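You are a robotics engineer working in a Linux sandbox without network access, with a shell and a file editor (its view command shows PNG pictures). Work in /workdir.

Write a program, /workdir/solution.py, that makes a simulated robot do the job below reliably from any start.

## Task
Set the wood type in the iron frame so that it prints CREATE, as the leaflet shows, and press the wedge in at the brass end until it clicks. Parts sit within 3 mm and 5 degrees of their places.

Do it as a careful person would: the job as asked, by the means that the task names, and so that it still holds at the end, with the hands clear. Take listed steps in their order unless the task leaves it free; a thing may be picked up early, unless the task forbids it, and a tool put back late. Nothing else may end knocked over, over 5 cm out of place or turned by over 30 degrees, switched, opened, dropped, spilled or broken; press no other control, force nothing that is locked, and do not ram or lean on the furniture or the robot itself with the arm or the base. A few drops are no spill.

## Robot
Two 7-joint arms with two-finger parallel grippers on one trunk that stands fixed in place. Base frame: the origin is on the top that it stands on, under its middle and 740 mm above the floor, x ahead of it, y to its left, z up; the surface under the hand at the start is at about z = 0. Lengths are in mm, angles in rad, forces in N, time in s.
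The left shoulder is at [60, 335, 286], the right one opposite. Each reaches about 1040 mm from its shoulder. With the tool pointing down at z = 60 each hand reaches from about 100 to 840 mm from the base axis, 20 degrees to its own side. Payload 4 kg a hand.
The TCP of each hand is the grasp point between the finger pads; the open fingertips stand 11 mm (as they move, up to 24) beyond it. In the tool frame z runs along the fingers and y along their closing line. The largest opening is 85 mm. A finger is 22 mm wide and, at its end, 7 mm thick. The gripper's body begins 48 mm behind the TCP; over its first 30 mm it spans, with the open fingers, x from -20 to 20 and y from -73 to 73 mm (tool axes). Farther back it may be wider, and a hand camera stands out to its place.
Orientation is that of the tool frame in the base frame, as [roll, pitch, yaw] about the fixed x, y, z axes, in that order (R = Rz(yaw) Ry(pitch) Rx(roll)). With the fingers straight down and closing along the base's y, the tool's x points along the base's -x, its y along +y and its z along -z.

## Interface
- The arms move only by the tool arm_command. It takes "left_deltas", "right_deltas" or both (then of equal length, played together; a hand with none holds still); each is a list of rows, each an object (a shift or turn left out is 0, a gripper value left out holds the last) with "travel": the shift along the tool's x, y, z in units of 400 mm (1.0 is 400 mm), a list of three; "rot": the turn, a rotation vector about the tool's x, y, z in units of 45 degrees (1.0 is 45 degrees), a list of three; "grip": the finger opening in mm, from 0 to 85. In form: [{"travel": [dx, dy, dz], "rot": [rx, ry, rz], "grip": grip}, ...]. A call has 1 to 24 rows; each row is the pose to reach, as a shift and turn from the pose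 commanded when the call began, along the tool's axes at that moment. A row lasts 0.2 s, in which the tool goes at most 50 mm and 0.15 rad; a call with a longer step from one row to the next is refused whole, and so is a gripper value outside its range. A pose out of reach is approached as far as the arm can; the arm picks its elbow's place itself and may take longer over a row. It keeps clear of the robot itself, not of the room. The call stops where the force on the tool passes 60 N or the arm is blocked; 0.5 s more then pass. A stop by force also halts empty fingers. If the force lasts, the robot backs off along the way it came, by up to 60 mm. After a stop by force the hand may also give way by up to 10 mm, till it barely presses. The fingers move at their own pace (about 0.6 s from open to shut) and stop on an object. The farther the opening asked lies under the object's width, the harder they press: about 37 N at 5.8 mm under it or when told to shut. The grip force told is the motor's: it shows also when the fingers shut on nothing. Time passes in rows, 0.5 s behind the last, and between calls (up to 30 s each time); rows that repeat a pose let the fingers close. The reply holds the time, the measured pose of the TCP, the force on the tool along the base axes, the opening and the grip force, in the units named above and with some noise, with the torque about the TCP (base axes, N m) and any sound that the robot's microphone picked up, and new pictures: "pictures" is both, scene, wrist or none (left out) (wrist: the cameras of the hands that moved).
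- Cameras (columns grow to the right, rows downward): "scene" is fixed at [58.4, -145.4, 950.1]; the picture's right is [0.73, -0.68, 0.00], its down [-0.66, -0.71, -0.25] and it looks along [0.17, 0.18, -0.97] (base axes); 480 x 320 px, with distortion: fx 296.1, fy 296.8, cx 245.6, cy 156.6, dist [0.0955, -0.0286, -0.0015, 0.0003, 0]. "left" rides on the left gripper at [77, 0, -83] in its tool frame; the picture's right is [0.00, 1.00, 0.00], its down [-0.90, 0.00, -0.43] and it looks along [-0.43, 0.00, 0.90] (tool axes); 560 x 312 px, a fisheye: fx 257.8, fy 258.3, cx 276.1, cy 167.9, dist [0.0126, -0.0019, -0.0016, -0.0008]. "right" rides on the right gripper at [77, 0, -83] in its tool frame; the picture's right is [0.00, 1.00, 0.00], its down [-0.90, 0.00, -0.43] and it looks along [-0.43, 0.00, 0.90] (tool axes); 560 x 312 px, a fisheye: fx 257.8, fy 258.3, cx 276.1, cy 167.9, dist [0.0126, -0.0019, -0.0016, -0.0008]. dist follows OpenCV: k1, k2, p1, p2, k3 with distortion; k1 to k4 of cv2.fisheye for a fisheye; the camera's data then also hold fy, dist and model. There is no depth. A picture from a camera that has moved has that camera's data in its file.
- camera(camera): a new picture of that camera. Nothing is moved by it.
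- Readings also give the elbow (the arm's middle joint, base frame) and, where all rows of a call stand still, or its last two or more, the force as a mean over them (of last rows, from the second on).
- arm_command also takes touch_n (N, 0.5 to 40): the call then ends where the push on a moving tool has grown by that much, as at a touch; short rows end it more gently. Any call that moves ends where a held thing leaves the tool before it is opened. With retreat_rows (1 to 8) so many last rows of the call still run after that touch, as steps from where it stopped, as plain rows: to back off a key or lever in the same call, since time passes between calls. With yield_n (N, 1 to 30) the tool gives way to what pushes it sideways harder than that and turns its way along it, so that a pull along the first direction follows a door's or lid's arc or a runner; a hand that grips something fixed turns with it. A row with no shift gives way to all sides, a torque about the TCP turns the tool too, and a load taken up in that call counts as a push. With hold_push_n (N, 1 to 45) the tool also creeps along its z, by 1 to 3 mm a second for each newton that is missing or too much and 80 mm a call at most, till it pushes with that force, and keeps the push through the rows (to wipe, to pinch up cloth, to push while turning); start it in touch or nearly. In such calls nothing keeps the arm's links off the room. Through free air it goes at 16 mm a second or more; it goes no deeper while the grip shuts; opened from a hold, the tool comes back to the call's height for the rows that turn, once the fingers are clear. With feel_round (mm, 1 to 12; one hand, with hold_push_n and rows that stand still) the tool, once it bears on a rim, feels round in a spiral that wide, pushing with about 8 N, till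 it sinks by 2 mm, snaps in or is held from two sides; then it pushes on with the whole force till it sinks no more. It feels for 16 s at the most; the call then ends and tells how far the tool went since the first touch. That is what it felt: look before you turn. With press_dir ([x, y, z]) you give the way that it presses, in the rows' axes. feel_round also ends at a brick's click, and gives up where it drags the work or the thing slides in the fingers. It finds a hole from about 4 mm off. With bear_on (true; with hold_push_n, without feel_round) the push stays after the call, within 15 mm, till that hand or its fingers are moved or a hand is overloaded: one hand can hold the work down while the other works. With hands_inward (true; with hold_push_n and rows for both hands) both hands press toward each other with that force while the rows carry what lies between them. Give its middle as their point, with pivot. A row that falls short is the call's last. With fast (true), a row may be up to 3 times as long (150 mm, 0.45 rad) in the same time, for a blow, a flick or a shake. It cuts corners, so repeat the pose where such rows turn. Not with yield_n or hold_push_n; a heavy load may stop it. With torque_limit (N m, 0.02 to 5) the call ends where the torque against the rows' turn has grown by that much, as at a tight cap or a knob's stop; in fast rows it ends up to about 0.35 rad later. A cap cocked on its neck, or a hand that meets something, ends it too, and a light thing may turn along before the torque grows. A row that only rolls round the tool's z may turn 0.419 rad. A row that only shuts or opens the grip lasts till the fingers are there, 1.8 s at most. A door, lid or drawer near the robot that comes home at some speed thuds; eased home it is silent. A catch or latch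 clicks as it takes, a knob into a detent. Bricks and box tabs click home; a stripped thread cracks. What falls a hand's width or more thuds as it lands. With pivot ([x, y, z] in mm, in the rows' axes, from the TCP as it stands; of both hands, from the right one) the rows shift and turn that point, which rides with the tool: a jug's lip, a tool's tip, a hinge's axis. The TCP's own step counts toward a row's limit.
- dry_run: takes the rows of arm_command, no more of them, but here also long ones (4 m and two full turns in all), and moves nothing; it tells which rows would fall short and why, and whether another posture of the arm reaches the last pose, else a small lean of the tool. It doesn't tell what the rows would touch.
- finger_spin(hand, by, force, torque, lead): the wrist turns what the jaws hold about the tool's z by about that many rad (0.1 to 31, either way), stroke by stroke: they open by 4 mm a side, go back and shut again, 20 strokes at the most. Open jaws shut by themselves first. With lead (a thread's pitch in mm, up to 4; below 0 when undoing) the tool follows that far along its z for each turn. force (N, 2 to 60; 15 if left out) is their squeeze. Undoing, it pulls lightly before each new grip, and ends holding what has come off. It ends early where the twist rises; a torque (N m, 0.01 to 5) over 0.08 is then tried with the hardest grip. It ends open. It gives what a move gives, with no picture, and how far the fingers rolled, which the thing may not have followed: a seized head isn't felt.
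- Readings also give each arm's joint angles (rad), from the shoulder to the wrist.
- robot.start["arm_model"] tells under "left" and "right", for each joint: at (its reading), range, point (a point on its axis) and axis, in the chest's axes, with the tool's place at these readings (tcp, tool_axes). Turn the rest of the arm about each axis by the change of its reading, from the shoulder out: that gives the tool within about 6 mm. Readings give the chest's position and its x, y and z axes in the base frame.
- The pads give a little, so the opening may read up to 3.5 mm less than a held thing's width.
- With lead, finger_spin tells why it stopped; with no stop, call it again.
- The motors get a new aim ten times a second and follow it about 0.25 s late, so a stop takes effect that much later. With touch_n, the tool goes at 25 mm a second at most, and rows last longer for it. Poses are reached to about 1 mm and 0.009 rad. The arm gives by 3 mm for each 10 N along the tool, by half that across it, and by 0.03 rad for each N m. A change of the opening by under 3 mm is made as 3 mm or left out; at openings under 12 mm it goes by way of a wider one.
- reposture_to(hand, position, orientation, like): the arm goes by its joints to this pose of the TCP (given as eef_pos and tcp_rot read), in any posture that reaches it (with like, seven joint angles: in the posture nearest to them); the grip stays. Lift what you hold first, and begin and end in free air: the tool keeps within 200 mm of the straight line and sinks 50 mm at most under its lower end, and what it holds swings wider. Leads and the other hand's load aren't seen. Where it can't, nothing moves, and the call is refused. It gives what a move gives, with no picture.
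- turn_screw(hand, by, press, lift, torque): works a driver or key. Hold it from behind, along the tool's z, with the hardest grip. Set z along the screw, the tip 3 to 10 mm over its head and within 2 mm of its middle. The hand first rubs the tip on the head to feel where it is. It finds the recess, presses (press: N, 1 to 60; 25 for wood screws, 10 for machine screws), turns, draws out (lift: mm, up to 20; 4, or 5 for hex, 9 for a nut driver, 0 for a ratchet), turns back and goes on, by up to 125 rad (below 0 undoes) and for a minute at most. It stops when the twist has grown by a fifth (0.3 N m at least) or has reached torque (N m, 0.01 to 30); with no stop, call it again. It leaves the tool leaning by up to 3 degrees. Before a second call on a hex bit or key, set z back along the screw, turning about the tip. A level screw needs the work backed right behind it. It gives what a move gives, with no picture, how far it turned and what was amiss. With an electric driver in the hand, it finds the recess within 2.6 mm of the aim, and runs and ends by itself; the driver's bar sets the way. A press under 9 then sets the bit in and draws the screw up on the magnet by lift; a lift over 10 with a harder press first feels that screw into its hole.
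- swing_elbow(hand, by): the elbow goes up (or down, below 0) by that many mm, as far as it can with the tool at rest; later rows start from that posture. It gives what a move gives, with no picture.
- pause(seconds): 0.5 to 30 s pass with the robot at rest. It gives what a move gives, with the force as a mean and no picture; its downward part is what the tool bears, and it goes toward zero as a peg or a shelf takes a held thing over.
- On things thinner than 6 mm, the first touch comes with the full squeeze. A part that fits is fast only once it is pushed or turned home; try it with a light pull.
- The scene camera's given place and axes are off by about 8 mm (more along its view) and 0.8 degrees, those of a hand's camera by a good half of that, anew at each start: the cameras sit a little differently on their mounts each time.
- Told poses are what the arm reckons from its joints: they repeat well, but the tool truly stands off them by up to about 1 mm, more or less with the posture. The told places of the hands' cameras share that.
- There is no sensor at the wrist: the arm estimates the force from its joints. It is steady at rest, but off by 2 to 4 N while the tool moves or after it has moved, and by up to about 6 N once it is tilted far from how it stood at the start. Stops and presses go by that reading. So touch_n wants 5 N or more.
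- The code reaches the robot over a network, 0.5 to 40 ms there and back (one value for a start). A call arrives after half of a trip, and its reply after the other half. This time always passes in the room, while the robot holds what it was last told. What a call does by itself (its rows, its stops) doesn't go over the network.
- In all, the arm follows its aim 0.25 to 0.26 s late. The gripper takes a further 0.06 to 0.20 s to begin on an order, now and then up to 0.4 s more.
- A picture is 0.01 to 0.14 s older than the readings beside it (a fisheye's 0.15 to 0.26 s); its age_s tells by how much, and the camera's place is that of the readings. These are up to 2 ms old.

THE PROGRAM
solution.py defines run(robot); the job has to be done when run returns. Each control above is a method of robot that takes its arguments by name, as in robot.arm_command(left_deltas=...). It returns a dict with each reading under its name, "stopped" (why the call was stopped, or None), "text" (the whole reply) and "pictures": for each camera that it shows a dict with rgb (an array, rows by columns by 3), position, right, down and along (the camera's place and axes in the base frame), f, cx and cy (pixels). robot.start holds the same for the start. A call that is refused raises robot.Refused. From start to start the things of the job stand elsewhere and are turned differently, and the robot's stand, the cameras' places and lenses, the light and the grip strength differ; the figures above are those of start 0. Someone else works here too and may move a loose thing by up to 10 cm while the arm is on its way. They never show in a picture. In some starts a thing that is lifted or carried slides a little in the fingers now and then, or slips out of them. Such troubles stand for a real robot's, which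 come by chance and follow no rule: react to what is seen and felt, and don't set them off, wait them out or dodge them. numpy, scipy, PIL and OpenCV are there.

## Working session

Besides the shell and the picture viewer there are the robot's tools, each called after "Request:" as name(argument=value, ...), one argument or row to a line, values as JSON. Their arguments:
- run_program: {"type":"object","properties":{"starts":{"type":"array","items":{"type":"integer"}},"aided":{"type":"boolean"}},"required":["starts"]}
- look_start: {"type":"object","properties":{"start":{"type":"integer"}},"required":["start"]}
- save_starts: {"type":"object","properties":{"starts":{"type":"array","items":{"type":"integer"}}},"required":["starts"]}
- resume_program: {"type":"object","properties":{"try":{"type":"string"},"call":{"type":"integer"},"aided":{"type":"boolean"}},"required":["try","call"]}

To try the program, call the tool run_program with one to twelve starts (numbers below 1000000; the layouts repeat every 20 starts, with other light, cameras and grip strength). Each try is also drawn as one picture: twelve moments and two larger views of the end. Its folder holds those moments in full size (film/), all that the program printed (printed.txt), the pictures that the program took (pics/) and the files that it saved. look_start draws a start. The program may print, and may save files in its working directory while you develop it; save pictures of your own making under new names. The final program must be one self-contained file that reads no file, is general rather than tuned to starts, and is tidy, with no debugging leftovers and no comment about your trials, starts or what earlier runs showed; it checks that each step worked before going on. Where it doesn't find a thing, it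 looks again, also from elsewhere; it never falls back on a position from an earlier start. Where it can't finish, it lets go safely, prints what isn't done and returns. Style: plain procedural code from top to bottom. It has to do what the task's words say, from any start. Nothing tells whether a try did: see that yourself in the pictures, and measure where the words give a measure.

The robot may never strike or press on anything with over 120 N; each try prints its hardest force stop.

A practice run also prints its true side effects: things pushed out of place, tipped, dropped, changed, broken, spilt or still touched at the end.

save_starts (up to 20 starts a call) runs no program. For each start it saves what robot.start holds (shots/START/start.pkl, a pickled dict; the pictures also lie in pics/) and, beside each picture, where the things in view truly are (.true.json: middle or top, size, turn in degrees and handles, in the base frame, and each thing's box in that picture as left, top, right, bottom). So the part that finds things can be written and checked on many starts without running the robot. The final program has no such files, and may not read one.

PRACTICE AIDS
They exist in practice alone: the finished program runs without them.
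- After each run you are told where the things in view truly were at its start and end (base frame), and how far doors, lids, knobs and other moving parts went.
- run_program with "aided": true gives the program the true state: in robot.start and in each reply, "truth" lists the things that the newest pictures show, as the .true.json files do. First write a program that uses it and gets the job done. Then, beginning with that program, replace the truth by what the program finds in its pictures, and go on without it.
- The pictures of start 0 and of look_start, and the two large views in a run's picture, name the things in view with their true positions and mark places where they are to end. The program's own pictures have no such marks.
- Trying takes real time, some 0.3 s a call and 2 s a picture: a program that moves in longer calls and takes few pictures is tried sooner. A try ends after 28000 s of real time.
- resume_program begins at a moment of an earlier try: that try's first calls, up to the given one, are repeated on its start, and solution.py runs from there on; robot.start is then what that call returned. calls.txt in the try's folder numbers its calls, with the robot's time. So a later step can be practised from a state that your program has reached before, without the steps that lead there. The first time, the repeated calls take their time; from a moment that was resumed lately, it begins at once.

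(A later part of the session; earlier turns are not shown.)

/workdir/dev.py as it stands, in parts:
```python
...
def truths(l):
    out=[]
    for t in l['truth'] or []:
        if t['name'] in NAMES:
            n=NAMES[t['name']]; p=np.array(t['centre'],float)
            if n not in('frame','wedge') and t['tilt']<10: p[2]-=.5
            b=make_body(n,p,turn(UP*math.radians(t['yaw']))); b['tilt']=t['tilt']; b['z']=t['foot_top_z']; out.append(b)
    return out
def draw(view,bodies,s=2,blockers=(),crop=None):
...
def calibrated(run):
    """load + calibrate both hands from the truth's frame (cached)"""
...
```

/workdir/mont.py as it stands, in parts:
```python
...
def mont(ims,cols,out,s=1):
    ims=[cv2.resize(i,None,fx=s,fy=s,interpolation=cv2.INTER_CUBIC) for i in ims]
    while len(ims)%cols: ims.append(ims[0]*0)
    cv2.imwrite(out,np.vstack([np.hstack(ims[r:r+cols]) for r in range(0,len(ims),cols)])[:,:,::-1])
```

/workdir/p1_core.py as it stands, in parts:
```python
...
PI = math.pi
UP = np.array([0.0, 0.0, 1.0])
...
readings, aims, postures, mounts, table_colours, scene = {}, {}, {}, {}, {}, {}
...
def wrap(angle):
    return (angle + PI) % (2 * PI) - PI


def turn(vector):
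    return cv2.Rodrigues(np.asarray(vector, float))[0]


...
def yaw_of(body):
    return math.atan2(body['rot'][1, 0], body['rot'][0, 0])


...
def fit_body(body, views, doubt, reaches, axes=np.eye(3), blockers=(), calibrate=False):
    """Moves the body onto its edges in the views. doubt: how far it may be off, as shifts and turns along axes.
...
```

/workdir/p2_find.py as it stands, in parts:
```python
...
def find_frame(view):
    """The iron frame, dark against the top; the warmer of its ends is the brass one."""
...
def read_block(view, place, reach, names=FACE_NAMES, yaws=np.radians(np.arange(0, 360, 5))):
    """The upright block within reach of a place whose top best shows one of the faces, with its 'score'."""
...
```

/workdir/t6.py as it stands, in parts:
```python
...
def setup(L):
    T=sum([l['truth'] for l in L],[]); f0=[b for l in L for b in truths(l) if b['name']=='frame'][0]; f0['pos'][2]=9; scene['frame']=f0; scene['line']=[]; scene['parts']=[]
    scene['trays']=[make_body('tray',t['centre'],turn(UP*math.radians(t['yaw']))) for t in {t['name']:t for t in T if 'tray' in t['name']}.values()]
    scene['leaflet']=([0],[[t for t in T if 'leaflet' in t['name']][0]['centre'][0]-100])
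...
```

View /workdir/tmp/a.png

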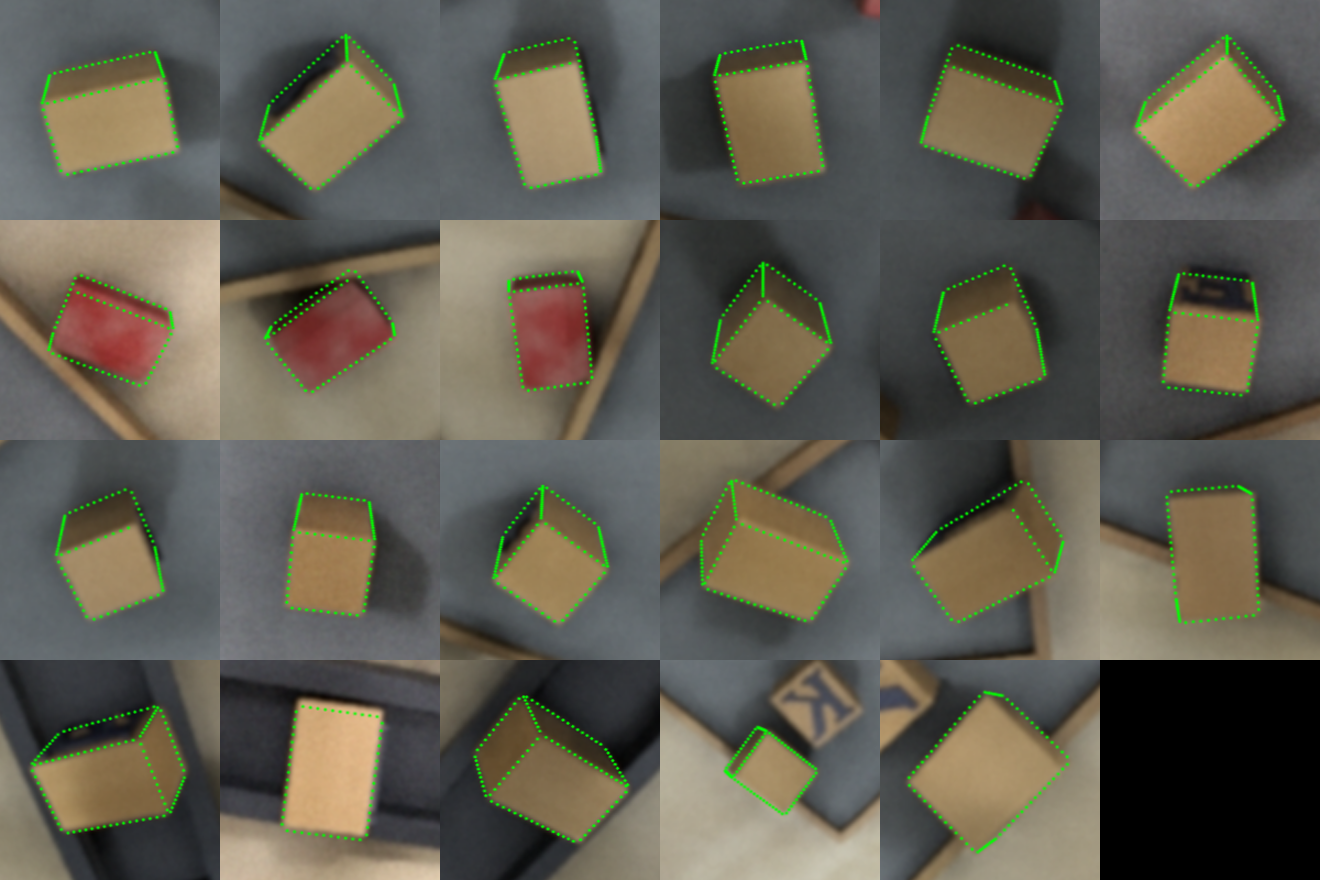

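```bash
cd /workdir && cat > t9.py <<'E'
exec(open('t6.py').read())
ims=[]
for run in sorted(glob.glob('runs/00[56]*/log.pkl'))[:5]:
    L=calibrated(run); setup(L); o=run[9:16]; o2='    frame'
    for l in L:
        v=l['view']
        if l['tag']=='survey':
            f=find_frame(v); f0=scene['frame']; o2+=' none' if f is None else ' (%.0f %.0f %.0f° %.2f)'%(*(f['pos']-f0['pos'])[:2],math.degrees(wrap(yaw_of(f)-yaw_of(f0))),f['score'])
        if l['tag']!='hover': continue
        T=truths(l); b=min([b for b in T if b['name']!='frame'],key=lambda b:np.linalg.norm(b['pos']-l['pose'][0])); R=l['pose'][1]
        b['pos']=b['pos']-R[:,1]*((b['pos']-l['pose'][0])@R[:,1]); y=math.atan2(-R[0,1],R[1,1]); b['rot']=turn(UP*(y+PI*round(wrap(yaw_of(b)-y)/PI)))
        v['opening']+=3; res=[]
        for d in ([0,0,0],[3,0,0],[-3,0,2],[0,0,-3]):
            f=fit_body(dict(b,pos=b['pos']+R@d),[v],[3,0,2,0,.05,0],[9,6,4,3,2],axes=R); res.append(((f['pos']-b['pos'])@R)[[0,2]])
        pit=Rotation.from_matrix(f['rot']@b['rot'].T).as_rotvec()@R[:,1]
        r=read_block(v,b['pos'],6,[b['name']],yaw_of(b)+np.radians([-2,0,2])) if b['name']!='wedge' else dict(b,score=0)
        o+='\n   %6s t%d'%(b['name'],b['tilt'])+' '.join('(%.1f %.1f)'%tuple(x) for x in res)+' pitch %.1f m%.2f  ncc x %.1f %.2f'%(math.degrees(pit),f['match'],(r['pos']-b['pos'])@R[:,0],r['score'])
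        if len(ims)<16: ims.append(draw(v,[f],2,crop=120))
    print(o if len(o)<900 and run[9:16] in('start0/','start1/','start12') else '',o2)
mont(ims,6,'tmp/a.png',1)
E
python t9.py
```

```text
start0/
        C t1(1.8 -1.0) (1.8 -1.1) (1.5 -0.5) (2.0 -1.7) pitch 3.4 m0.50  ncc x 1.0 0.79
        R t0(-1.1 -2.1) (3.0 2.1) (-1.3 -1.8) (-0.9 -2.5) pitch 0.8 m0.61  ncc x -3.0 0.80
        A t0(-0.4 -3.2) (3.9 0.6) (-0.7 -2.5) (-0.1 -3.6) pitch 0.4 m0.65  ncc x -2.5 0.82
        T t0(-1.0 -2.8) (0.2 -4.1) (-1.4 -2.2) (-0.7 -3.3) pitch 0.3 m0.59  ncc x -3.0 0.81
        E t0(-0.4 0.9) (-0.3 0.7) (-0.7 1.5) (-0.1 0.4) pitch -0.5 m0.64  ncc x 1.0 0.73
   flower t0(-0.2 0.1) (-0.2 0.0) (-0.4 0.3) (-0.0 -0.1) pitch -0.1 m0.78  ncc x -0.0 0.79
    wedge t1(1.0 -2.0) (1.2 0.0) (0.5 -1.5) (1.5 -2.8) pitch 3.5 m0.60  ncc x 0.0 0.00     frame none none
start1/
        C t0(1.1 -0.4) (1.2 -0.6) (0.7 0.2) (1.4 -0.9) pitch 1.0 m0.37  ncc x 1.1 0.78
        R t0(0.9 -2.0) (4.3 -5.2) (-0.3 -0.3) (1.9 -3.5) pitch -2.0 m0.39  ncc x 0.1 0.79
        E t1(1.4 0.2) (1.7 -0.1) (1.0 0.7) (1.9 -0.4) pitch 1.3 m0.49  ncc x 2.0 0.77
        A t0(1.7 0.4) (1.7 0.4) (0.5 2.6) (-2.0 -3.5) pitch -6.6 m0.19  ncc x 1.5 0.79
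        T t0(0.3 -1.8) (0.5 -2.0) (0.1 -1.5) (0.5 -2.1) pitch -0.4 m0.42  ncc x -1.0 0.78
        E t0(0.5 1.5) (0.6 1.3) (0.3 1.9) (1.2 -0.2) pitch 6.6 m0.58  ncc x 1.0 0.72
   flower t1(1.0 -0.9) (1.1 -1.0) (0.7 -0.5) (0.2 -0.1) pitch 4.8 m0.58  ncc x 1.0 0.83
    wedge t0(-2.6 2.6) (-0.7 -0.2) (-4.8 5.5) (-1.9 1.4) pitch -3.8 m0.46  ncc x 0.0 0.00     frame (0 -0 -1° 0.88) (0 -10 1° 0.90)
start12
        C t0(-2.1 -0.4) (2.7 0.9) (-2.9 0.9) (-1.7 -1.1) pitch -0.1 m0.38  ncc x -2.0 0.70
        R t0(0.7 -1.3) (1.7 -2.1) (0.4 -0.7) (1.3 -2.3) pitch 0.5 m0.58  ncc x -0.0 0.67
        E t0(-0.9 -1.5) (5.3 0.0) (-1.4 -1.0) (-0.7 -1.8) pitch 1.5 m0.38  ncc x -1.1 0.69
        A t0(-1.7 -0.1) (0.7 2.4) (-2.0 0.3) (-1.5 -0.4) pitch 1.5 m0.38  ncc x -2.4 0.74
        T t1(1.1 -0.9) (2.0 -2.0) (0.9 -0.6) (1.1 -1.3) pitch 3.9 m0.52  ncc x -0.0 0.77
        E t0(-2.1 1.6) (1.6 2.7) (-2.5 2.4) (-1.6 0.7) pitch 1.6 m0.50  ncc x -2.0 0.71
   flower t0(1.3 -2.0) (2.1 -3.1) (1.1 -1.8) (1.5 -2.5) pitch 3.0 m0.72  ncc x -1.0 0.79
    wedge t0(-0.8 3.3) (1.7 0.2) (-1.3 4.1) (0.1 1.8) pitch 6.9 m0.60  ncc x 0.0 0.00     frame none none
     frame (2 3 0° 0.81) (-5 -4 0° 0.86)
     frame (-0 6 -2° 0.92) (2 -6 0° 0.74)
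```

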